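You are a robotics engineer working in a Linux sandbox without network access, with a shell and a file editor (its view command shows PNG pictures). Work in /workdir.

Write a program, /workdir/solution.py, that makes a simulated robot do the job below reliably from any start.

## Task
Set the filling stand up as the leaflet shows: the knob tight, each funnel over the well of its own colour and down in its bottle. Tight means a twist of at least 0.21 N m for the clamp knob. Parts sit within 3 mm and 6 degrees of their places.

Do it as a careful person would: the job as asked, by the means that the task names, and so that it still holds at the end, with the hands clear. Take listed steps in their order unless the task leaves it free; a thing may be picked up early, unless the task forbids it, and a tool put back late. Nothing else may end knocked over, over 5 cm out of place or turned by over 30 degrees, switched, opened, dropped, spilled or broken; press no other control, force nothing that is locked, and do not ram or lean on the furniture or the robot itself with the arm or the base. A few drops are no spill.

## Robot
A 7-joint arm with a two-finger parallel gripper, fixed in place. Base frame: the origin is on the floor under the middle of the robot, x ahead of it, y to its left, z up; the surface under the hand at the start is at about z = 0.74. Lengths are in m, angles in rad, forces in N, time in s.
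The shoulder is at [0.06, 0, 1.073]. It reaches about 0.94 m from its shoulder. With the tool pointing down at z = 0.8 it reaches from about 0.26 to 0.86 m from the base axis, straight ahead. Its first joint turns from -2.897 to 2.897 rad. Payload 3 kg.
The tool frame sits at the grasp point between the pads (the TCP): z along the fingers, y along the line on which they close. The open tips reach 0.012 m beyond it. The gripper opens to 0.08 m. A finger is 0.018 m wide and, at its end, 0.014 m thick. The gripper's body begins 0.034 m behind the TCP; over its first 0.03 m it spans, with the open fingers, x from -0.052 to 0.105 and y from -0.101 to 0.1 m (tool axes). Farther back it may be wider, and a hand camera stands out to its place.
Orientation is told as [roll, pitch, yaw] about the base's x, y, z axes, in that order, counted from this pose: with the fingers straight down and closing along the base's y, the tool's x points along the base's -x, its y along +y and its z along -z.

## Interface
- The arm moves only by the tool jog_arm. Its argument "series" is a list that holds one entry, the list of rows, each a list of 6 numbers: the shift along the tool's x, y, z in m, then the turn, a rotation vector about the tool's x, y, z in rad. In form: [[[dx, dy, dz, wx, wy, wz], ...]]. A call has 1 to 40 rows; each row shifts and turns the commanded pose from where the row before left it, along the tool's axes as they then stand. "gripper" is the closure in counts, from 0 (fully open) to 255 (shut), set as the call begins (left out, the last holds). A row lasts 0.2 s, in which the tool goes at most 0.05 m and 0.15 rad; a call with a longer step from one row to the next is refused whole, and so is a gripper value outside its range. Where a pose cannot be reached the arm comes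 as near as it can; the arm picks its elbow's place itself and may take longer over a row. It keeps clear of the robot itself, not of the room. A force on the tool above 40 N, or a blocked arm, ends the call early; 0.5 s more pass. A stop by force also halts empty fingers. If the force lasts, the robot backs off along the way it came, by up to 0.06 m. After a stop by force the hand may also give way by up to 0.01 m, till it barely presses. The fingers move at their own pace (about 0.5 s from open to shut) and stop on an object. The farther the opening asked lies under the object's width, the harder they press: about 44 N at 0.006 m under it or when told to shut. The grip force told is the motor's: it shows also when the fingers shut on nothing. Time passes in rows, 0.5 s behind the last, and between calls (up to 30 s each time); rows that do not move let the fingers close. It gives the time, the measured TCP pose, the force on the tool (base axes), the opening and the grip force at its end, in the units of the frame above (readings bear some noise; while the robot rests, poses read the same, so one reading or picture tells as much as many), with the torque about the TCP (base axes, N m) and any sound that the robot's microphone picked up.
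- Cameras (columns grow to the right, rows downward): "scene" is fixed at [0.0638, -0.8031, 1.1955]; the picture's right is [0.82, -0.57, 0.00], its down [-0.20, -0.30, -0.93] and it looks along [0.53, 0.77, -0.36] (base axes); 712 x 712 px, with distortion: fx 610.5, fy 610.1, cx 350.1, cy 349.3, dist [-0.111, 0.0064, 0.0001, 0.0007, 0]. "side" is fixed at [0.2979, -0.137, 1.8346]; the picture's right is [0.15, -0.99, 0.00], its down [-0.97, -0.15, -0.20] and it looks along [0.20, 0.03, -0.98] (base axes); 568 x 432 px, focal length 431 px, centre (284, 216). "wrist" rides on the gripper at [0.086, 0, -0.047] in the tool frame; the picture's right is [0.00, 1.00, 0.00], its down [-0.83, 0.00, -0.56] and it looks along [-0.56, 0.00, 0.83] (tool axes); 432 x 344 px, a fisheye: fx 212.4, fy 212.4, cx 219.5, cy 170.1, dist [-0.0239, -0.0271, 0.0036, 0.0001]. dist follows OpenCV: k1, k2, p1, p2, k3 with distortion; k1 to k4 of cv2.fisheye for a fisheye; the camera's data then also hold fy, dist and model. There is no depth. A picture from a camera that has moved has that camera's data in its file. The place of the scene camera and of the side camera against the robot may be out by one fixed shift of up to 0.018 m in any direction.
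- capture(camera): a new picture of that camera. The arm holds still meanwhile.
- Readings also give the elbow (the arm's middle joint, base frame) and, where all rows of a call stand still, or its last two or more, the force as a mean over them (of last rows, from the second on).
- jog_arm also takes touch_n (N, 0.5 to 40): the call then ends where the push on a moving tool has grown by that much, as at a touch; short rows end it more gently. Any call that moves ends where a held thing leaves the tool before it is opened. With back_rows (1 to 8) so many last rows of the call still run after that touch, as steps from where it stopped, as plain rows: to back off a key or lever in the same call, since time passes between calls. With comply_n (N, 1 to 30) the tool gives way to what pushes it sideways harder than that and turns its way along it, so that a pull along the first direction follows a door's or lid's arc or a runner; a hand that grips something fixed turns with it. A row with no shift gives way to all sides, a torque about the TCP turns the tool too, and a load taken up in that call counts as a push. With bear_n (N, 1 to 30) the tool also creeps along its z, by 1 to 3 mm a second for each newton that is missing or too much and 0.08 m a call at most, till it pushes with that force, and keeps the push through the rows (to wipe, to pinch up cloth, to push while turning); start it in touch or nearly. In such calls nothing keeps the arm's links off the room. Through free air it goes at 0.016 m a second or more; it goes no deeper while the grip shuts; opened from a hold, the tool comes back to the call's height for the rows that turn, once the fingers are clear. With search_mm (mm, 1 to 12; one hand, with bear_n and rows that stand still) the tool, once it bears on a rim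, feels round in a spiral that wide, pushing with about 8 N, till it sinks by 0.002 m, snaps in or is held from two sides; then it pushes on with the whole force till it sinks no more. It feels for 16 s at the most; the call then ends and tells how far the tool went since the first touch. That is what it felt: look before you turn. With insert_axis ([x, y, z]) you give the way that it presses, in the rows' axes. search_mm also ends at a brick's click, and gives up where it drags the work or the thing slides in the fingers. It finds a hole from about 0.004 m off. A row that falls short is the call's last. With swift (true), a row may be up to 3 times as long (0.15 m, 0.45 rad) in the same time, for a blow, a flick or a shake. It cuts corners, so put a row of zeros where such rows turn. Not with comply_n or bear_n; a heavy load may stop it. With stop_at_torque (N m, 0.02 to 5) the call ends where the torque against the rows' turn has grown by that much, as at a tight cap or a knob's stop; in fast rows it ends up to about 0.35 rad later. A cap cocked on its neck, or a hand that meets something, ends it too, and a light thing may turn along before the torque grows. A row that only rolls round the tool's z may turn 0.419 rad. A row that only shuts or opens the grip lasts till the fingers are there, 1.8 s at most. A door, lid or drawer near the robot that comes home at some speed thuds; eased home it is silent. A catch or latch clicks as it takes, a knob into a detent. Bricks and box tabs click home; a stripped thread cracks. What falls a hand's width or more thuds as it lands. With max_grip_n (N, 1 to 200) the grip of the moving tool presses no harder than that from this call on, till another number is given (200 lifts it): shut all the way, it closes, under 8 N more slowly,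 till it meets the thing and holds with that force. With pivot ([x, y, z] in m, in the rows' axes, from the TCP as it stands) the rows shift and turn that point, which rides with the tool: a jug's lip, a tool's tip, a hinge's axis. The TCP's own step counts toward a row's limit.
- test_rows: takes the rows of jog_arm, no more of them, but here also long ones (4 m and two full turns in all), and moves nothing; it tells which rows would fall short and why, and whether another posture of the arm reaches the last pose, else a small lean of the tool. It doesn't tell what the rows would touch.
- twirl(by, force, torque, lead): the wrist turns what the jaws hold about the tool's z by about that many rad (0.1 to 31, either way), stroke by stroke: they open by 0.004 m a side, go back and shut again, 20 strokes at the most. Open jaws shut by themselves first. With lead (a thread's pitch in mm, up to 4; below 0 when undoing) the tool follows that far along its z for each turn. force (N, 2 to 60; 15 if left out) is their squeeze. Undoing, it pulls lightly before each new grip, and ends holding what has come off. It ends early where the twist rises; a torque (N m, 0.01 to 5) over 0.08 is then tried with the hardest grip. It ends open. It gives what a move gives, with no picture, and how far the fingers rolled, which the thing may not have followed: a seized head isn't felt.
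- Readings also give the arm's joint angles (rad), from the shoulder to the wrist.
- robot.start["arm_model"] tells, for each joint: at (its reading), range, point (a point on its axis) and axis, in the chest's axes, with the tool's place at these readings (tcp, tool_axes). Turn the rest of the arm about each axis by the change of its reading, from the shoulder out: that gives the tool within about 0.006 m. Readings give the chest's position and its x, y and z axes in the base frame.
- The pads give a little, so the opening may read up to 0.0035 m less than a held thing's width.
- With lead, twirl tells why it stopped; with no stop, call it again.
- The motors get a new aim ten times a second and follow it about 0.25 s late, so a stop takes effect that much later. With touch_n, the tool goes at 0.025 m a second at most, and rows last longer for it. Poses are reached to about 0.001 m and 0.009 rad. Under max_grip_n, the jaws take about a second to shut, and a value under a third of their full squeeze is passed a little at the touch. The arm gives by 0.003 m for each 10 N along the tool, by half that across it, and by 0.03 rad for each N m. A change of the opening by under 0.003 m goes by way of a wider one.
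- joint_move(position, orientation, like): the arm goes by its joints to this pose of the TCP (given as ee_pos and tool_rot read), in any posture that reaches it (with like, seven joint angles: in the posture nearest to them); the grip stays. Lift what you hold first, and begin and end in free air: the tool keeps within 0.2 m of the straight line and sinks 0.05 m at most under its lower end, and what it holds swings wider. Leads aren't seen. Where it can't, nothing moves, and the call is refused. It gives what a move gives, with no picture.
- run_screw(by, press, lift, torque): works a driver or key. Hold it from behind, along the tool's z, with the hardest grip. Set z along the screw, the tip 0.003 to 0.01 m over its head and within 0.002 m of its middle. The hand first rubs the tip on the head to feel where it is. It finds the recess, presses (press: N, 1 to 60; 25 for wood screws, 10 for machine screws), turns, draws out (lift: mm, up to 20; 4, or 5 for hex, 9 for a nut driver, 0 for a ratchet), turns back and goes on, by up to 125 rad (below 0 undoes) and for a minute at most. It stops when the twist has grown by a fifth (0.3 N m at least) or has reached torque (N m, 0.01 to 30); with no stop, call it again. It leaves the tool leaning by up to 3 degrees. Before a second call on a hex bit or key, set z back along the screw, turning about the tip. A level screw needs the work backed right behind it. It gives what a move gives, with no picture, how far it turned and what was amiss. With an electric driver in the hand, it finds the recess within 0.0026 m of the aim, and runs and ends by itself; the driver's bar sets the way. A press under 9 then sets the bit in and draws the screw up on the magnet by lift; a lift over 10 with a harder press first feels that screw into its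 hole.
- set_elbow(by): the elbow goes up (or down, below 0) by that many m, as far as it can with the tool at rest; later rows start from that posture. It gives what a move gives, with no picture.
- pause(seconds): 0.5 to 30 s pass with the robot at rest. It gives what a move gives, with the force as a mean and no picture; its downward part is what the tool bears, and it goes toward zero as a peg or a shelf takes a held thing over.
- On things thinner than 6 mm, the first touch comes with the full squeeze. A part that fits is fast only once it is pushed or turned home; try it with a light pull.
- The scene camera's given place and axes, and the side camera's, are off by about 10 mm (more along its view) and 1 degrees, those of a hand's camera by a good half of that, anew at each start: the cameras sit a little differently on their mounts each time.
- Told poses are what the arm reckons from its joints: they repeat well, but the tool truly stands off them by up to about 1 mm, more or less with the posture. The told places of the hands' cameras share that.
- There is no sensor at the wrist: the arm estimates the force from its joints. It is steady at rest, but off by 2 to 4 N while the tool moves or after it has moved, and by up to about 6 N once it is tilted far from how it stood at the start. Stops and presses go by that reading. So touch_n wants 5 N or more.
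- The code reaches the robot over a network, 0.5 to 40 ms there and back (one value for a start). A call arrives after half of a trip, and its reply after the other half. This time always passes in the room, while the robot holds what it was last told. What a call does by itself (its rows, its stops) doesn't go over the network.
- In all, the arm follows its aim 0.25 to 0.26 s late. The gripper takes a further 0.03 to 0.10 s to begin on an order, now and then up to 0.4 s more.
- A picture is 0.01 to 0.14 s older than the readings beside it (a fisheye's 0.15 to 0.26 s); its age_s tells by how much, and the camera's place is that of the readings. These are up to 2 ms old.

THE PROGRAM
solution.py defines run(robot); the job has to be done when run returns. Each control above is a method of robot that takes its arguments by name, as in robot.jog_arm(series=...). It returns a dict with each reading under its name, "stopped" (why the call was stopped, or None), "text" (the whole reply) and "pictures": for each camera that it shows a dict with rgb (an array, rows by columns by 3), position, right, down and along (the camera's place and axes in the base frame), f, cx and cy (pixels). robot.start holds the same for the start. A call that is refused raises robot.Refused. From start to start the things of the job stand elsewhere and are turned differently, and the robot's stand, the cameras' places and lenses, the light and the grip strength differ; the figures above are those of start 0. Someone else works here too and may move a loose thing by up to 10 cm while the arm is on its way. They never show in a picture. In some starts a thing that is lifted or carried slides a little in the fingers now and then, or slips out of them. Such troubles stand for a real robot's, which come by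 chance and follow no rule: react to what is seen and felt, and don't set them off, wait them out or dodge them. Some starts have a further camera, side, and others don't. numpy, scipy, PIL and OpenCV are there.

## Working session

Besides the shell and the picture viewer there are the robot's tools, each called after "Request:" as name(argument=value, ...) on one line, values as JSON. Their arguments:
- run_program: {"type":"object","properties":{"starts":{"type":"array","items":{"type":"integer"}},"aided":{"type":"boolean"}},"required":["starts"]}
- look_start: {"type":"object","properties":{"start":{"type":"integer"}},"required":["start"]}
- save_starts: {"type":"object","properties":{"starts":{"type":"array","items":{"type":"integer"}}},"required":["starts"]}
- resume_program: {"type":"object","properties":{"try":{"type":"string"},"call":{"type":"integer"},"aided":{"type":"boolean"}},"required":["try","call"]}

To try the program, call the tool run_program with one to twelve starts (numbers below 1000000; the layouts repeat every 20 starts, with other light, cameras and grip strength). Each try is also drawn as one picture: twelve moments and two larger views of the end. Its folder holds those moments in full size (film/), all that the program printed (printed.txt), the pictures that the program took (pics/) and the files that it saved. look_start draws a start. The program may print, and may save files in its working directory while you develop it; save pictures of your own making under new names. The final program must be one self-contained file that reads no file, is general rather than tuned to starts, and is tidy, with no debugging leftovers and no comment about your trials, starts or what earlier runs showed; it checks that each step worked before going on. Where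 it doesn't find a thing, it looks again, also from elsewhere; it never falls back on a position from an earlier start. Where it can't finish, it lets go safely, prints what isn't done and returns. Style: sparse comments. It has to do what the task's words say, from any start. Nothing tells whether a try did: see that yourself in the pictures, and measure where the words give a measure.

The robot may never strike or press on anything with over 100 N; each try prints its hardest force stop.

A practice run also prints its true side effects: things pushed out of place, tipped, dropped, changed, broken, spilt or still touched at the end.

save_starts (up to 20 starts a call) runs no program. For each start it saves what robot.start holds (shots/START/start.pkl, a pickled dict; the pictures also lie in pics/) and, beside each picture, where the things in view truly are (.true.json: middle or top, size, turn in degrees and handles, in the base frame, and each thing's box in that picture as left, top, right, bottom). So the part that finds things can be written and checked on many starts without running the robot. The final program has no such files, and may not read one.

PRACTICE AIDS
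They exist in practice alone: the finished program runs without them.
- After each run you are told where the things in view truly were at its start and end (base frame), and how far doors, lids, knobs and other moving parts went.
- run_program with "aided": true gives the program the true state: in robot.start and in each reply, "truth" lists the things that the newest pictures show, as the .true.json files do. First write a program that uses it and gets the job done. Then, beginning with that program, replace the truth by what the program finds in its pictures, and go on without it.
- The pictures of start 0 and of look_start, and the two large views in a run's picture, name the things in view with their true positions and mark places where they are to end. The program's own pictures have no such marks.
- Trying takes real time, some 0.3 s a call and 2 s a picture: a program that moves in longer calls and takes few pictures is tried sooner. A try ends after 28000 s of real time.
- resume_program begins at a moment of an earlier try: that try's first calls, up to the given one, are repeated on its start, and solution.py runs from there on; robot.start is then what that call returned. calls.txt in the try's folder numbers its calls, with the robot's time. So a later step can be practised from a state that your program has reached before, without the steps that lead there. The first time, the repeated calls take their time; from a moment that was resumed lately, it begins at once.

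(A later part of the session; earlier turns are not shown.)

```bash
cd /workdir && cat src/b_view.py src/c_shape.py src/e_fit.py
```

```text
class View:
    """One picture with its camera; `mount` is the correction of the camera's told pose."""

    def __init__(self, pic, mount=None):
        self.rgb = np.asarray(pic["rgb"])
        self.h, self.w = self.rgb.shape[:2]
        axes = np.array([pic["right"], pic["down"], pic["along"]], float).T
        self.told = frame(rot(rotvec(axes)), pic["position"])
        self.f = np.array([pic["f"], pic.get("fy", pic["f"])], float)
        self.c = np.array([pic["cx"], pic["cy"]], float)
        self.fisheye = pic.get("model") == "fisheye"
        self.k = np.zeros(5)
        dist = np.ravel(pic.get("dist", []))
        self.k[:len(dist)] = dist[:5]
        self.remount(np.eye(4) if mount is None else mount)

    def remount(self, mount):
        self.pose = self.told @ mount
        self.eye = self.pose[:3, 3]

    def lens(self, X):
        k, z = self.k, X[..., 2]
        if self.fisheye:
            r = np.maximum(np.hypot(X[..., 0], X[..., 1]), 1e-9)
            t = np.arctan2(r, z)
            ahead = t < 1.2
            t2 = np.minimum(t, 1.3) ** 2
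            xy = X[..., :2] * (t * (1 + t2 * (k[0] + t2 * (k[1] + t2 * (k[2] + t2 * k[3])))) / r)[..., None]
        else:
            x, y = np.moveaxis(X[..., :2] / np.maximum(z, 1e-6)[..., None], -1, 0)
            r2 = np.minimum(x * x + y * y, 1.6)
            ahead = (z > 0) & (r2 < 1.6)
            s = 1 + r2 * (k[0] + r2 * (k[1] + r2 * k[4]))
            xy = np.stack([x * s + 2 * k[2] * x * y + k[3] * (r2 + 2 * x * x),
                           y * s + 2 * k[3] * x * y + k[2] * (r2 + 2 * y * y)], -1)
        return np.where(ahead[..., None], xy * self.f + self.c, -1e4)

    def project(self, P):
        return self.lens((P - self.eye) @ self.pose[:3, :3])

    def rays(self, uv):
        uv = np.asarray(uv, float)
        xy = (uv - self.c) / self.f
        if self.fisheye:
            r = np.maximum(norm(xy), 1e-9)
            grid = np.linspace(0, 1.3, 400)
            t = np.interp(r, grid * (1 + sum(self.k[i] * grid ** (2 * i + 2) for i in range(4))), grid)
            d = np.concatenate([xy * (np.sin(t) / r)[..., None], np.cos(t)[..., None]], -1)
        else:
            d = np.concatenate([xy, np.ones_like(xy[..., :1])], -1)
            for _ in range(8):
                d[..., :2] += np.clip((uv - self.lens(d)) / self.f, -0.2, 0.2)
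        return unit(d) @ self.pose[:3, :3].T

    def on_level(self, uv, z):
        d = self.rays(uv)
        return self.eye + d * ((z - self.eye[2]) / np.minimum(d[..., 2], -1e-3))[..., None]


def segment(a, b, step):
    a, b = np.array(a, float), np.array(b, float)
    n = int(norm(b - a) / step + 0.7) or 1
    s = (np.arange(n)[:, None] + 0.5) / n
    return a + s * (b - a), np.tile(unit(b - a), (n, 1))


def circle(r, z, step, x=0.0):
    n = max(10, int(round(2 * np.pi * r / step)))
    a = 2 * np.pi * (np.arange(n) + 0.5) / n
    c, s = np.cos(a), np.sin(a)
    return np.c_[x + r * c, r * s, np.full(n, z)], np.c_[-s, c, np.zeros(n)]


def join(curves):
    curves = list(curves) + [(np.zeros((0, 3)),) * 2]
    return tuple(np.concatenate(c) for c in zip(*curves))


class Block:
    """A box, with round holes (x, radius) along its z."""

    def __init__(self, size, at, turn=(0, 0, 0), holes=(), step=0.004):
        self.hi = np.array(size) / 2
        self.lo, self.pose, self.holes, self.step = -self.hi, frame(rot(turn), at), holes, step
        curves = []
        for k in range(3):
            for signs in ((1, 1, 1), (1, 1, -1), (1, -1, 1), (1, -1, -1)):
                a = np.roll(signs, k) * self.hi
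                curves.append(segment(a, a - 2 * self.hi * np.eye(3)[k], step))
        curves += [circle(r, z, step / 2, x) for x, r in holes for z in (self.lo[2], self.hi[2])]
        self.creases = join(curves)

    def sdf(self, P):
        q = np.abs(P) - self.hi
        d = norm(np.maximum(q, 0)) + np.minimum(q.max(-1), 0)
        for x, r in self.holes:
            d = np.maximum(d, r - np.hypot(P[..., 0] - x, P[..., 1]))
        return d

    def edges(self, eye):
        return self.creases

    def skin(self, step):
        ticks = [np.linspace(-h, h, int(np.ceil(2 * h / step)) + 1) for h in self.hi]
        P = np.stack(np.meshgrid(*ticks), -1).reshape(-1, 3)
        return P[np.abs(self.sdf(P)) < 1e-6]


class Lathe:
    """A turned solid: outer and inner profiles (r, z, sharp) in mm, each from the foot up."""

    CELL, PAD = 0.0004, 0.02

    def __init__(self, outer, inner=(), at=(0, 0, 0), step=0.003):
        nodes = np.array(list(outer) + list(inner)[::-1], float)
        self.outer, self.pose, self.step = nodes[:len(outer), :2] / 1000, frame(None, at), step
        self.creases = join(circle(r / 1000, z / 1000, step) for r, z, sharp in nodes if sharp)
        poly = nodes[:, :2] / 1000
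        if not inner:
            poly = np.vstack([poly, poly[::-1] * [-1, 1]])
        self.radius = poly[:, 0].max()
        self.lo = np.array([-self.radius, -self.radius, poly[:, 1].min()])
        self.hi = np.array([self.radius, self.radius, poly[:, 1].max()])
        self.corner = np.array([self.radius + self.PAD, self.hi[2] + self.PAD])
        G = np.stack(np.meshgrid(np.arange(0, self.corner[0] + self.CELL, self.CELL),
                                 np.arange(self.lo[2] - self.PAD, self.corner[1] + self.CELL, self.CELL),
                                 indexing="ij"), -1)
        d, inside = np.inf, False
        for a, b in zip(poly, np.roll(poly, -1, 0)):
            e = b - a + 1e-12
            s = np.clip((G - a) @ e / (e @ e), 0, 1)
            d = np.minimum(d, norm(G - a - s[..., None] * e))
            inside ^= ((a[1] > G[..., 1]) != (b[1] > G[..., 1])) & (G[..., 0] < a[0] + (G[..., 1] - a[1]) * e[0] / e[1])
        self.table = np.where(inside, -d, d)

    def sdf(self, P):
        r, z = np.hypot(P[..., 0], P[..., 1]), P[..., 2]
        rc, zc = np.minimum(r, self.corner[0]), np.clip(z, self.lo[2] - self.PAD, self.corner[1])
        i, j = (rc / self.CELL + 0.5).astype(int), ((zc - self.lo[2] + self.PAD) / self.CELL + 0.5).astype(int)
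        return self.table[i, j] + np.hypot(r - rc, z - zc)

    def edges(self, eye):
        return join([self.creases, self.sides(eye)])

    def sides(self, eye):
        curves, far, way = [], np.hypot(*eye[:2]), np.arctan2(eye[1], eye[0])
        for (r0, z0), (r1, z1) in zip(self.outer, self.outer[1:]):
            if z1 - z0 < 0.002:
                continue
            c = (r0 + (r1 - r0) * (eye[2] - z0) / (z1 - z0)) / max(far, 1e-6)
            for sign in (-1, 1) if abs(c) < 1 else ():
                a = way + sign * np.arccos(c)
                u = np.array([np.cos(a), np.sin(a), 0])
                curves.append(segment(r0 * u + z0 * UP, r1 * u + z1 * UP, self.step))
        return join(curves)

    def skin(self, step):
        along = np.r_[0, np.cumsum(norm(np.diff(self.outer, axis=0)))]
        s = np.linspace(0, along[-1], int(np.ceil(along[-1] / step)) + 1)
        return join(circle(r, z, step) for r, z in zip(*(np.interp(s, along, c) for c in self.outer.T)))[0]


class Glass(Lathe):
    """A clear turned solid. Only its contour shows."""

    def __init__(self, outer):
        super().__init__(outer)
        slopes = np.diff(self.outer, axis=0)
        faces = np.vstack([(0, -1), slopes[:, ::-1] * [1, -1], (0, 1)])
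        rings = []
        for (r, z), (a, b), (c, d) in zip(self.outer, faces, faces[1:]):
            P, D = circle(r, z, self.step)
            out = np.cross(D, UP)
            rings += [(P, D, a * out + b * UP, c * out + d * UP)] * int(a * d > b * c)
        self.rings = [np.concatenate(column) for column in zip(*rings)]

    def edges(self, eye):
        P, D, below, above = self.rings
        below, above = (((eye - P) * n).sum(1) > 0 for n in (below, above))
        turning = below != above
        return join([(P[turning], D[turning]), self.sides(eye)])


class Shape:
    def __init__(self, *parts):
        self.parts, self.clear = parts, isinstance(parts[0], Glass)
        self.inverse = [inv(p.pose) for p in parts]
        corners = np.concatenate([apply(p.pose, np.where(np.indices((2, 2, 2)).reshape(3, -1).T, p.lo, p.hi))
                                  for p in parts])
        self.lo, self.hi = corners.min(0), corners.max(0)
        self.middle, self.reach = (self.lo + self.hi) / 2, norm(self.hi - self.lo) / 2

    def sdf(self, P):
        return np.min([p.sdf(apply(I, P)) for p, I in zip(self.parts, self.inverse)], 0)

    def skin(self, step):
        return np.concatenate([apply(p.pose, p.skin(step)) for p in self.parts])

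    def hides(self, eye, P, slack=-0.0005):
        hidden = np.zeros(len(P), bool)
        if self.clear:
            return hidden
        for part, I in zip(self.parts, self.inverse):
            Q = apply(I, P)
            ray = apply(I, eye[None]) - Q + 1e-12
            a, b = (part.lo - slack - Q) / ray, (part.hi + slack - Q) / ray
            t0, t1 = np.maximum(np.minimum(a, b).max(1), 0), np.minimum(np.maximum(a, b).min(1), 1)
            k = np.flatnonzero((t1 > t0) & ~hidden)
            if len(k):
                t = t0[k, None] + (t1 - t0)[k, None] * np.linspace(0.01, 0.99, 28)
                hidden[k] = part.sdf(Q[k, None] + t[..., None] * ray[k, None]).min(1) < slack
        return hidden

    def edges(self, eye):
        curves = []
        for part, I in zip(self.parts, self.inverse):
            P, D = part.edges(apply(I, eye[None])[0])
            curves.append((apply(part.pose, P), D @ part.pose[:3, :3].T))
        P, D = join(curves)
        keep = ~self.hides(eye, P)
        return P[keep], D[keep]


class Body:
    def __init__(self, name, shape, pose, score=0.0, tint=0.0):
        self.name, self.shape, self.pose, self.score, self.tint = name, shape, pose, score, tint

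    @property
    def middle(self):
        return apply(self.pose, self.shape.middle[None])[0]

    def at(self, pose, score=None):
        return Body(self.name, self.shape, pose, self.score if score is None else score, self.tint)

    def sdf(self, P):
        return self.shape.sdf(apply(inv(self.pose), P))

    def hides(self, eye, P, slack=-0.0005):
        I = inv(self.pose)
        return self.shape.hides(apply(I, eye[None])[0], apply(I, P), slack)


def sample(image, uv, mode=cv2.INTER_LINEAR):
    flat = np.asarray(uv, np.float32).reshape(-1, 2)
    n = len(flat)
    maps = np.resize(flat, (n // 1024 + 1, 1024, 2)) if n else np.zeros((1, 1, 2), np.float32)
    out = cv2.remap(image, maps, None, mode, borderMode=cv2.BORDER_CONSTANT)
    return out.reshape((-1,) + image.shape[2:])[:n].reshape(uv.shape[:-1] + image.shape[2:])


def blur(image, sigma):
    return cv2.GaussianBlur(image, (0, 0), sigma)


def gradient(image):
    return [cv2.Sobel(image, cv2.CV_32F, 1 - k, k, scale=1 / 8) for k in (0, 1)]


def probe(n):
    """What an edge with the normal n looks like in a picture's field."""
    return np.stack([n[..., 0] ** 2 - n[..., 1] ** 2, 2 * n[..., 0] * n[..., 1]], -1)


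class Picture(View):
    """A view made ready for finding edges; `hand` is the gripper as it stood."""

    def __init__(self, pic, mount, hand):
        super().__init__(pic, mount)
        self.hand, self.fields = hand, {}
        self.log = blur(np.log(self.rgb.astype(np.float32) + 25), 0.6)
        y, x = np.mgrid[:self.h, :self.w]
        lit = (x > 2) & (y > 2) & (x < self.w - 3) & (y < self.h - 3)
        if self.fisheye:
            lit &= np.hypot(x - self.c[0], y - self.c[1]) < self.f[0] - 4
        self.lit = self.free = lit.astype(np.uint8)
        self.grain = float(np.sqrt(np.median(sum(g * g for g in gradient(self.log)).mean(2)[lit])))

    def contrast(self):
        """Edge direction as a doubled-angle vector, near unit length on a plain edge."""
        gx, gy = gradient(self.log)
        flow = blur(np.dstack([(gx * gx - gy * gy).mean(2), (2 * gx * gy).mean(2), (gx * gx + gy * gy).mean(2)]), 0.7)
        return flow[..., :2] / (flow[..., 2:] + (2 * self.grain + 0.006) ** 2)

    def shimmer(self):
        """The same for the faint, thin edges of glass, measured against the texture around them."""
        tones = np.dstack([self.log.mean(2), 2.5 * (self.log[..., 2] - self.log[..., 0])])
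        gx, gy = (g - 0.8 * blur(g, 2) for g in gradient(tones))
        energy = (gx * gx + gy * gy).sum(2) + 1e-7
        flow = np.dstack([(gx * gx - gy * gy).sum(2), (2 * gx * gy).sum(2)])
        flow /= (energy + 4 * np.exp(blur(np.log(energy), 6)) + 100 * energy * blur(energy, 1))[..., None]
        return 2.5 * (flow - 0.9 * blur(flow, 3.5))

    def spots(self, bright):
        """For each pixel, how far off the nearest white highlight is, or the nearest dark dot on grey."""
        if (bright, "spots") not in self.fields:
            if bright:
                white = blur(self.rgb.min(2).astype(np.float32), 0.6)
                marked = white > np.maximum(cv2.morphologyEx(white, cv2.MORPH_OPEN, np.ones((17, 17))) + 55, 160)
            else:
                ring = (np.abs(np.hypot(*np.mgrid[-4:5, -4:5]) - 4) < 0.5).astype(np.uint8)
                grey = self.log.mean(2)
                marked = (cv2.erode(grey, ring) > grey + 0.12) & (blur(np.ptp(self.log, axis=2), 2) < 0.27)
            marked = marked * cv2.erode(self.free, np.ones((3, 3)))
            self.fields[bright, "spots"] = np.minimum(cv2.distanceTransform(1 - marked, cv2.DIST_L2, 3), 500)
        return self.fields[bright, "spots"]

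    def field(self, clear, sigma=0):
        if (clear, sigma) not in self.fields:
            self.fields[clear, sigma] = blur(self.field(clear), sigma) if sigma else \
                ((self.shimmer() if clear else self.contrast()) * self.free[..., None]).astype(np.float32)
        return self.fields[clear, sigma]

    def fresh(self, hand=None):
        """A copy on which things that are already explained can be blotted out."""
        twin = copy.copy(self)
        twin.hand, twin.free, twin.fields = hand or self.hand, self.lit.copy(), {}
        twin.cover(twin.hand)
        return twin

    def cover(self, body):
        uv = np.stack(np.meshgrid(np.arange(1, self.w + 1, 3), np.arange(1, self.h + 1, 3)), -1)
        far = self.eye + self.rays(uv).reshape(-1, 3) * (norm(body.middle - self.eye) + body.shape.reach)
        hidden = body.hides(self.eye, far, 0.002).reshape(uv.shape[:2]).astype(np.uint8)
        self.free[cv2.dilate(np.kron(hidden, np.ones((3, 3), np.uint8)), np.ones((3, 3)))[:self.h, :self.w] > 0] = 0
        self.fields = {}

    def wipe(self, body, others=()):
        P, D = self.outline(body, others)
        ends = np.stack([self.project(P + s * D) for s in (-0.0045, 0.0045)], 1)
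        cv2.polylines(self.free, np.round(ends[(ends > -100).all((1, 2))]).astype(np.int32), False, 0, 4)
        self.fields = {}

    def canvas(self, clear):
        """The field with even streaks taken out, and beside it where it can be trusted."""
        if (clear, "canvas") not in self.fields:
            free, flow = self.free.astype(np.float32)[..., None], self.field(clear)
            self.fields[clear, "canvas"] = blur(np.dstack([flow - 0.7 * blur(flow, 5) * free, free]), 0.8)
        return self.fields[clear, "canvas"]

    def sees(self, P, others=()):
        seen = sample(self.lit, self.project(P), cv2.INTER_NEAREST) > 0
        for body, slack in [(self.hand, 0.002)] + [(b, 0.001) for b in others]:
            k = np.flatnonzero(seen)
            if len(k):
                seen[k] = ~body.hides(self.eye, P[k], slack)
        return seen

    def outline(self, body, others=()):
        P, D = body.shape.edges(apply(inv(body.pose), self.eye[None])[0])
        P, D = apply(body.pose, P), D @ body.pose[:3, :3].T
        keep = self.sees(P, others) & (norm(np.cross(D, unit(P - self.eye))) > 0.3)
        return P[keep], D[keep]

    def across(self, P, D):
        uv = self.project(P)
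        t = unit(self.project(P + 0.0003 * D) - uv)
        return uv, t[..., ::-1] * [-1, 1]

    def response(self, P, D, clear=False, sigma=0):
        uv, n = self.across(P, D)
        return (sample(self.field(clear, sigma), uv) * probe(n)).sum(-1)

    def nearest_edge(self, uv, n, spread, clear):
        s = np.arange(-8, 8.01, 0.5)
        along = n[:, None, None, ::-1] * [-1, 1] * np.array([-1.2, 0, 1.2])[:, None]
        line = uv[:, None, None] + s[:, None, None] * n[:, None, None] + along
        if clear:
            g, noise = np.maximum((sample(self.field(True), line).mean(2) * probe(n)[:, None]).sum(2), 0), 0.5
        else:
            g = (np.gradient(sample(self.log, line, cv2.INTER_CUBIC).mean(2), 0.5, axis=1) ** 2).mean(2)
            g, noise = np.sqrt(g), 2 * self.grain + 0.01
        g = np.sqrt(ndimage.gaussian_filter1d(g * g, 0.6, axis=1))
        a, b, c = g[:, :-2], g[:, 1:-1], g[:, 2:]
        strength = b * b / (b * b + noise ** 2) * ((b > a) & (b >= c))
        at = s[1:-1] + 0.25 * (a - c) / np.minimum(a - 2 * b + c, -1e-9) * (strength > 0)
        k = np.argmax(strength * b ** 0.3 * np.exp(-0.5 * (at / spread) ** 2), 1)
        rows = np.arange(len(uv))
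        return at[rows, k], strength[rows, k] * sample(self.free, uv, cv2.INTER_NEAREST)


def nudge(pose, pivot, twist):
    """The pose turned about `pivot` and shifted, by twists (shift, rotation vector) in the base axes."""
    R = rot(twist[..., 3:])
    return frame(R, pivot - R @ pivot + twist[..., :3]) @ pose


def freedom(shift, turn=(0, 0, 0), axes=np.eye(3)):
    """The twists by which a pose is uncertain, one row for each way."""
    rows = [np.r_[s * a, 0, 0, 0] for s, a in zip(shift, axes.T) if s]
    return np.array(rows + [np.r_[0, 0, 0, t * a] for t, a in zip(turn, axes.T) if t]).reshape(-1, 6)


def support(body, views, others=()):
    """How well the pictures bear the body's outline out, from about 0 to 1."""
    total, count = 0.0, 30.0
    for v in views:
        P, D = v.outline(body, others)
        if len(P):
            pixels = 0.003 * v.f[0] / max(norm(body.middle - v.eye), 0.2)
            total += pixels * v.response(P, D, body.shape.clear).sum()
            count += pixels * (0.3 + 0.7 * sample(v.free, v.project(P), cv2.INTER_NEAREST)).sum()
    return total / count


def shown(body, views, others=()):
    """The share of the body's outline that the pictures can show."""
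    whole = sum(len(body.shape.edges(apply(inv(body.pose), v.eye[None])[0])[0]) for v in views)
    return sum(len(v.outline(body, others)[0]) for v in views) / (whole + 1)


def search(body, views, ways, others=(), tries=400, rounds=5, points=260):
    """Random search, narrowing round by round, for the pose whose outline lies on edges."""
    rng = np.random.default_rng(0)
    mean, cov, pivot = np.zeros(len(ways)), np.eye(len(ways)), body.middle
    best = body
    for turn in range(rounds):
        x = rng.multivariate_normal(mean, cov, tries * (2 if turn == 0 else 1))
        x[0] = mean
        moves = nudge(np.eye(4), pivot, x @ ways)
        back = moves @ body.pose @ inv(best.pose)
        curves = [(v,) + v.outline(best, others) for v in views]
        stride = max(1, sum(len(c[1]) for c in curves) // points)
        score = -0.003 * (x * x).sum(1)
        total = max(1, sum(len(c[1][::stride]) for c in curves))
        spread = np.sqrt(np.diag(cov)) @ np.abs(ways)
        for v, P, D in curves:
            if len(P):
                pixels = (spread[:3].max() + 0.5 * spread[3:].max() * body.shape.reach) * v.f[0] / norm(pivot - v.eye)
                sigma = 2.0 if pixels > 7 else 1.0 if pixels > 2.5 else 0
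                turned = D[::stride] @ np.swapaxes(back[:, :3, :3], 1, 2)
                score += v.response(apply(back, P[::stride]), turned, body.shape.clear, sigma).sum(1) / total
        order = np.argsort(-score)[:tries // 16]
        mean = x[order[0]] if turn < 2 else x[order[:8]].mean(0)
        d = x[order] - mean
        cov = 0.7 * d.T @ d / len(d) + 0.08 * cov
        best = body.at(nudge(body.pose, pivot, mean @ ways))
    return best


def pull(body, view, ways, others, spread):
    """Normal equations for the steps along the ways that bring the outline onto the nearest edges."""
    P, D = view.outline(body, others)
    if len(P) < 5:
        return np.zeros((len(ways), len(ways) + 1))
    uv, n = view.across(P, D)
    off, strength = view.nearest_edge(uv, n, spread, body.shape.clear)
    flow = ways[:, None, :3] + np.cross(ways[:, None, 3:], P - body.middle)
    J = ((view.project(P + 0.01 * flow) - uv) * n).sum(-1) / 0.01
    return J * strength / (1 + (off / (0.7 * spread)) ** 2) ** 2 @ np.c_[J.T, off]


def refine(body, views, ways, others=(), spreads=(2.5, 1.8, 1.2, 1.0, 0.8)):
    x, start, pivot = np.zeros(len(ways)), body.pose, body.middle
    for spread in spreads:
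        N = 2 * np.c_[np.eye(len(ways)), -x] + sum(pull(body, v, ways, others, spread) for v in views)
        x = x + 1.2 * np.linalg.solve(N[:, :-1], N[:, -1])
        body = body.at(nudge(start, pivot, x @ ways))
    body.score = support(body, views, others)
    return body


def fit(body, views, ways, others=(), **effort):
    return refine(search(body, views, ways, others, **effort), views, ways, others)
```

```bash
cd /workdir && cat src/f_calib.py src/g_scan.py src/y_dev.py; awk 'length>120{print FILENAME":"FNR": "length}' src/[a-w]_*.py | tr '\n' ' '; python3 -m pyflakes --version; python3 -m pycodestyle --version
```

```text
def match_views(views):
    """Rays (camera axes) of the features that two pictures share, with the pictures' numbers."""
    sift, found, rows = cv2.SIFT_create(1200, contrastThreshold=0.012, enable_precise_upscale=True), [], []
    for v in views:
        grey = cv2.resize(cv2.cvtColor(v.rgb, cv2.COLOR_RGB2GRAY), None, fx=1.5, fy=1.5, interpolation=cv2.INTER_CUBIC)
        keys, marks = sift.detectAndCompute(grey, cv2.resize(v.lit, grey.shape[::-1]))
        uv = (np.array([k.pt for k in keys]).reshape(-1, 2) + 0.5) / 1.5 - 0.5
        found.append((uv, np.sqrt(marks / marks.sum(1, keepdims=True)) if len(keys) > 10 else None))
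    for i, j in zip(*np.triu_indices(len(views), 1)):
        (a, da), (b, db) = found[i], found[j]
        if da is None or db is None or not 0.04 < norm(views[i].eye - views[j].eye) < 0.6:
            continue
        d = np.sqrt(np.maximum(2 - 2 * da @ db.T, 0))
        k, two = d.argmin(1), np.partition(d, 1, axis=1)[:, :2]
        good = (two[:, 0] < 0.78 * two[:, 1]) & (d.argmin(0)[k] == np.arange(len(k))) & (norm(a - b[k]) > 4)
        rays = [views[n].rays(uv[good]) @ views[n].pose[:3, :3] for n, uv in ((i, a), (j, b[k]))]
        rows.append(np.column_stack([np.full((good.sum(), 2), (i, j))] + rays))
    rows = np.concatenate(rows + [np.zeros((0, 8))])
    return rows[:, :2].astype(int).T, np.stack([rows[:, 2:5], rows[:, 5:]])


def calibrate(views):
    """The wrist camera's true place on its mount, from the way the pictures overlap, and the points in them."""
    pairs, rays = match_views(views)
    told = np.array([v.told for v in views])

    def cross(x):
        poses = (told @ frame(rot(x[3:]), x[:3]))[pairs]
        (a, b), (p, q) = (poses[..., :3, :3] @ rays[..., None])[..., 0], poses[..., :3, 3]
        na, nb, n = np.cross(q - p, a), np.cross(q - p, b), np.cross(a, b)
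        miss = views[0].f[0] * (na * b).sum(1) / np.hypot(norm(na), norm(nb))
        depth = (nb * n).sum(1) / np.maximum((n * n).sum(1), 1e-9)
        return miss, p + depth[:, None] * a, (depth > 0.08) & (depth < 1.0) & (norm(n) > 0.1)

    x, prior = np.zeros(6), np.diag(1 / np.array([0.01, 0.01, 0.015, 0.015, 0.015, 0.015]) ** 2)
    for spread in (6, 5, 4, 3, 2, 1.5, 1, 1, 0.7, 0.5, 0.5, 0.5, 0.5):
        miss, points, near = cross(x)
        J = np.stack([(cross(x + d)[0] - miss) / 1e-6 for d in 1e-6 * np.eye(6)], 1)
        w = near / (1 + (miss / spread) ** 2) ** 2 / spread ** 2
        H = J.T @ (w[:, None] * J) + prior
        x -= np.linalg.solve(H, J.T @ (w * miss) + prior @ x)
    return frame(rot(x[3:]), x[:3]), points[near & (np.abs(miss) < 0.8)]


def trim(mount, sightings):
    """Trims the mount, and the places of bodies whose heights are known, till their views agree."""
    slip, sway = freedom((0.003, 0.003, 0), (0, 0, 0.02)), ((0.002,) * 3, (0.003,) * 3)
    for spread in (3, 2.5, 2, 1.5, 1.2, 1, 1, 0.8):
        N = np.eye(6 + 3 * len(sightings), 7 + 3 * len(sightings))
        for i, (body, views) in enumerate(sightings):
            k = np.r_[:6, 6 + 3 * i:9 + 3 * i]
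            for v in facing(views, body.middle, 10):
                own = freedom(*sway, v.pose[:3, :3])
                own[:, :3] += np.cross(own[:, 3:], body.middle - v.eye)
                N[np.ix_(k, np.r_[k, -1])] += pull(body, v, np.vstack([-own, slip]), (), spread)
        x = 1.3 * np.linalg.solve(N[:, :-1], N[:, -1])
        mount = mount @ nudge(np.eye(4), np.zeros(3), x[:6] @ freedom(*sway))
        for (body, views), step in zip(sightings, x[6:].reshape(-1, 3)):
            body.pose = nudge(body.pose, body.middle, step @ slip)
            for v in views:
                v.remount(mount)
    return mount


def quadratic(xy):
    x, y = xy.T
    return np.array([np.ones_like(x), x, y, x * x, x * y, y * y])


class Tile:
    """A square of level shifts, over which the picture of a point is taken to move quadratically."""

    def __init__(self, half, cells):
        ticks = (np.arange(cells) + 0.5) * 2 / cells - 1
        knots, grid = (np.stack(np.meshgrid(t, t), -1).reshape(-1, 2) for t in (np.array([-0.85, 0, 0.85]), ticks))
        self.blend = (np.linalg.pinv(quadratic(knots)) @ quadratic(grid)).astype(np.float32)
        self.half, self.knots, self.shifts = half, *(np.c_[a * half, np.zeros(len(a))] for a in (knots, grid))

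    def scan(self, body, views, points=64):
        total, count, eyes = 0.0, 0.0, inv(body.pose)
        for v in views:
            P, D = body.shape.edges(apply(eyes, v.eye[None])[0])
            k = np.linspace(0, len(P) - 1, points).astype(int)
            P, D = apply(body.pose, P[k]), D[k] @ body.pose[:3, :3].T
            uv, n = v.across(P[:, None] + self.knots, D[:, None])
            good = (uv > -1e3).all((1, 2)) & (norm(np.cross(D, unit(P - v.eye))) > 0.3)
            if good.sum() > 4:
                terms = np.concatenate([uv, probe(n)], -1)[good].astype(np.float32)
                x, y, c, s = np.moveaxis(terms, -1, 0) @ self.blend
                f = cv2.remap(v.canvas(body.shape.clear), x, y, cv2.INTER_LINEAR)
                weight = 1 / norm(body.middle - v.eye) ** 2 / points
                total = total + weight * (f[..., 0] * c + f[..., 1] * s).sum(0)
                count = count + weight * f[..., 2].sum(0)
        nearest = max([1 / norm(body.middle - v.eye) ** 2 for v in views] + [1])
        return total / (count + 0.5 * nearest) * np.ones(len(self.shifts))


def facing(views, point, most):
    """The nearest views that show the point."""
    seen = [v for v in views if norm(point - v.eye) < 0.7 and norm(v.project(point) - v.c) < 0.95 * v.f[0]]
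    return sorted(seen, key=lambda v: norm(point - v.eye) + 0.001 * norm(v.project(point) - v.c))[:most]


def candidates(bodies, views, centres, tile, most, eyes=5):
    """The best few places, apart from each other, for any of the bodies (given at the origin)."""
    rows = []
    for centre in centres:
        near = facing(views, centre + bodies[0].middle * UP, eyes)
        if near:
            scores = np.array([tile.scan(b.at(shifted(b.pose, centre)), near) for b in bodies])
            best, which = scores.max(0), scores.argmax(0)
            rows += [(best[k], which[k], centre + tile.shifts[k]) for k in np.argsort(-best)[:40] if best[k] > 0.03]
    found = []
    for score, k, place in sorted(rows, key=lambda r: -r[0]):
        if len(found) < most and all(norm(place[:2] - f.middle[:2]) > 0.03 for f in found):
            found.append(Body(bodies[k].name, bodies[k].shape, shifted(bodies[k].pose, place), score))
    return found


import pickle, time, traceback, resource
LOG=[]; TRUTH={}; CUR=[]; NOTES=open('notes.txt','w')
def _fmt(x):
    if isinstance(x,Body):
        s='%s %.2f'%(x.name,x.score)
        T=[t for t in CUR+list(TRUTH.values()) if x.name.split()[-1] in t['name'].split()[-1]]
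        tilt=np.degrees(np.arccos(np.clip(x.pose[2,2],-1,1)))
        mid=x.middle if x.name!='stand' else x.pose[:3,3]+0.1055*UP
        if T:
            t=min(T,key=lambda t:norm(np.array(t['centre'])-mid))
            s+=' err%s t%.1f/%d'%(np.round((mid-t['centre'])*1000,1).tolist(),tilt,t['tilt'])
            if x.name in('stand','bridge'): s+=' y%.1f'%wrap(np.degrees(np.arctan2(x.pose[1,0],x.pose[0,0]))-t['yaw'],180)
        else: s+=' at%s t%.1f'%(np.round(mid,3).tolist(),tilt)
        return s+';'
    if isinstance(x,(float,np.floating)): return '%.4g'%x
    if isinstance(x,tuple): return '(%.1fmm %.1fdeg)'%(x[0]*1000,np.degrees(x[1]))
    if isinstance(x,np.ndarray): return str(np.round(x,2).tolist())
    return str(x)[:70]
def note(*a): print('%d'%len(LOG),*map(_fmt,a),file=NOTES,flush=True)
class Spy:
    def __init__(s,robot): s.robot=robot; s.start=robot.start; s.Refused=robot.Refused; s.see(robot.start)
    def see(s,r):
        if r.get('truth') and r.get('pictures'):
            CUR[:]=r['truth']
            for t in r['truth']:
                same=[k for k in TRUTH if k[0]==t['name'] and norm(np.array(TRUTH[k]['centre'])-t['centre'])<0.03]
                TRUTH[same[0] if same else (t['name'],len(TRUTH))]=t
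    def __getattr__(s,name):
        def call(**kw):
            try: r=getattr(s.robot,name)(**kw)
            except s.Refused as e: LOG.append((name,kw,str(e))); raise
            s.see(r); k={a:b for a,b in r.items() if a!='pictures'}
            k['pictures']={c:dict(p,rgb=cv2.imencode('.png',np.asarray(p['rgb']))[1]) for c,p in (r.get('pictures') or {}).items()}
            LOG.append((name,kw,k))
            new=[a for a in r if a not in KEYS and not a.startswith(('joints allow','stopped in','taken'))]
            if new: note('KEYS',*[f'{a}={r[a]}' for a in new])
            return r
        return call
KEYS={'t','ee_pos','tool_rot','wrist_force','torque','gripper_width','finger_force','joint angles','elbow','mean force','stopped','text','pictures','truth','chest position','chest axes','fingers rolled','strokes','stops so far'}
JOBS=[]; _init=Job.__init__
def _i(s,r): JOBS.append(s); _init(s,r)
Job.__init__=_i
_run=run; _print=print
def print(*a,**k):
    _print(*a,**k)
    if 'file' not in k: _print(len(LOG),'PRINT',*a,file=NOTES,flush=True)
def run(robot):
    try: _run(Spy(robot))
    except Exception: print(traceback.format_exc()[-900:])
    finally:
        print('cpu %.0f calls %d t %.0f'%(time.process_time(),len(LOG),max([l[2].get('t',0) for l in LOG if isinstance(l[2],dict)]+[0])))
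        if type(robot).__name__!='R': pickle.dump(dict(start=robot.start,log=LOG,mount=JOBS[0].arm.mount),open('log.pkl','wb'))
src/h_find.py:63: 122 src/h_find.py:98: 126 src/h_find.py:113: 125 src/h_find.py:137: 122 src/h_find.py:138: 122 src/h_find.py:181: 128 src/h_find.py:184: 124 src/h_find.py:196: 129 src/h_find.py:204: 121 src/i_scene.py:19: 121 src/j_plan.py:16: 125 src/j_plan.py:159: 123 src/j_plan.py:264: 121 src/j_plan.py:322: 121 src/j_plan.py:341: 124 src/j_plan.py:342: 125 src/j_plan.py:345: 130 src/l_look.py:38: 133 src/l_look.py:39: 126 src/l_look.py:171: 124 src/m_job.py:168: 133 src/m_job.py:169: 135 src/m_job.py:199: 123 src/m_job.py:238: 133 
python3.13: No module named pyflakes
python3.13: No module named pycodestyle
```

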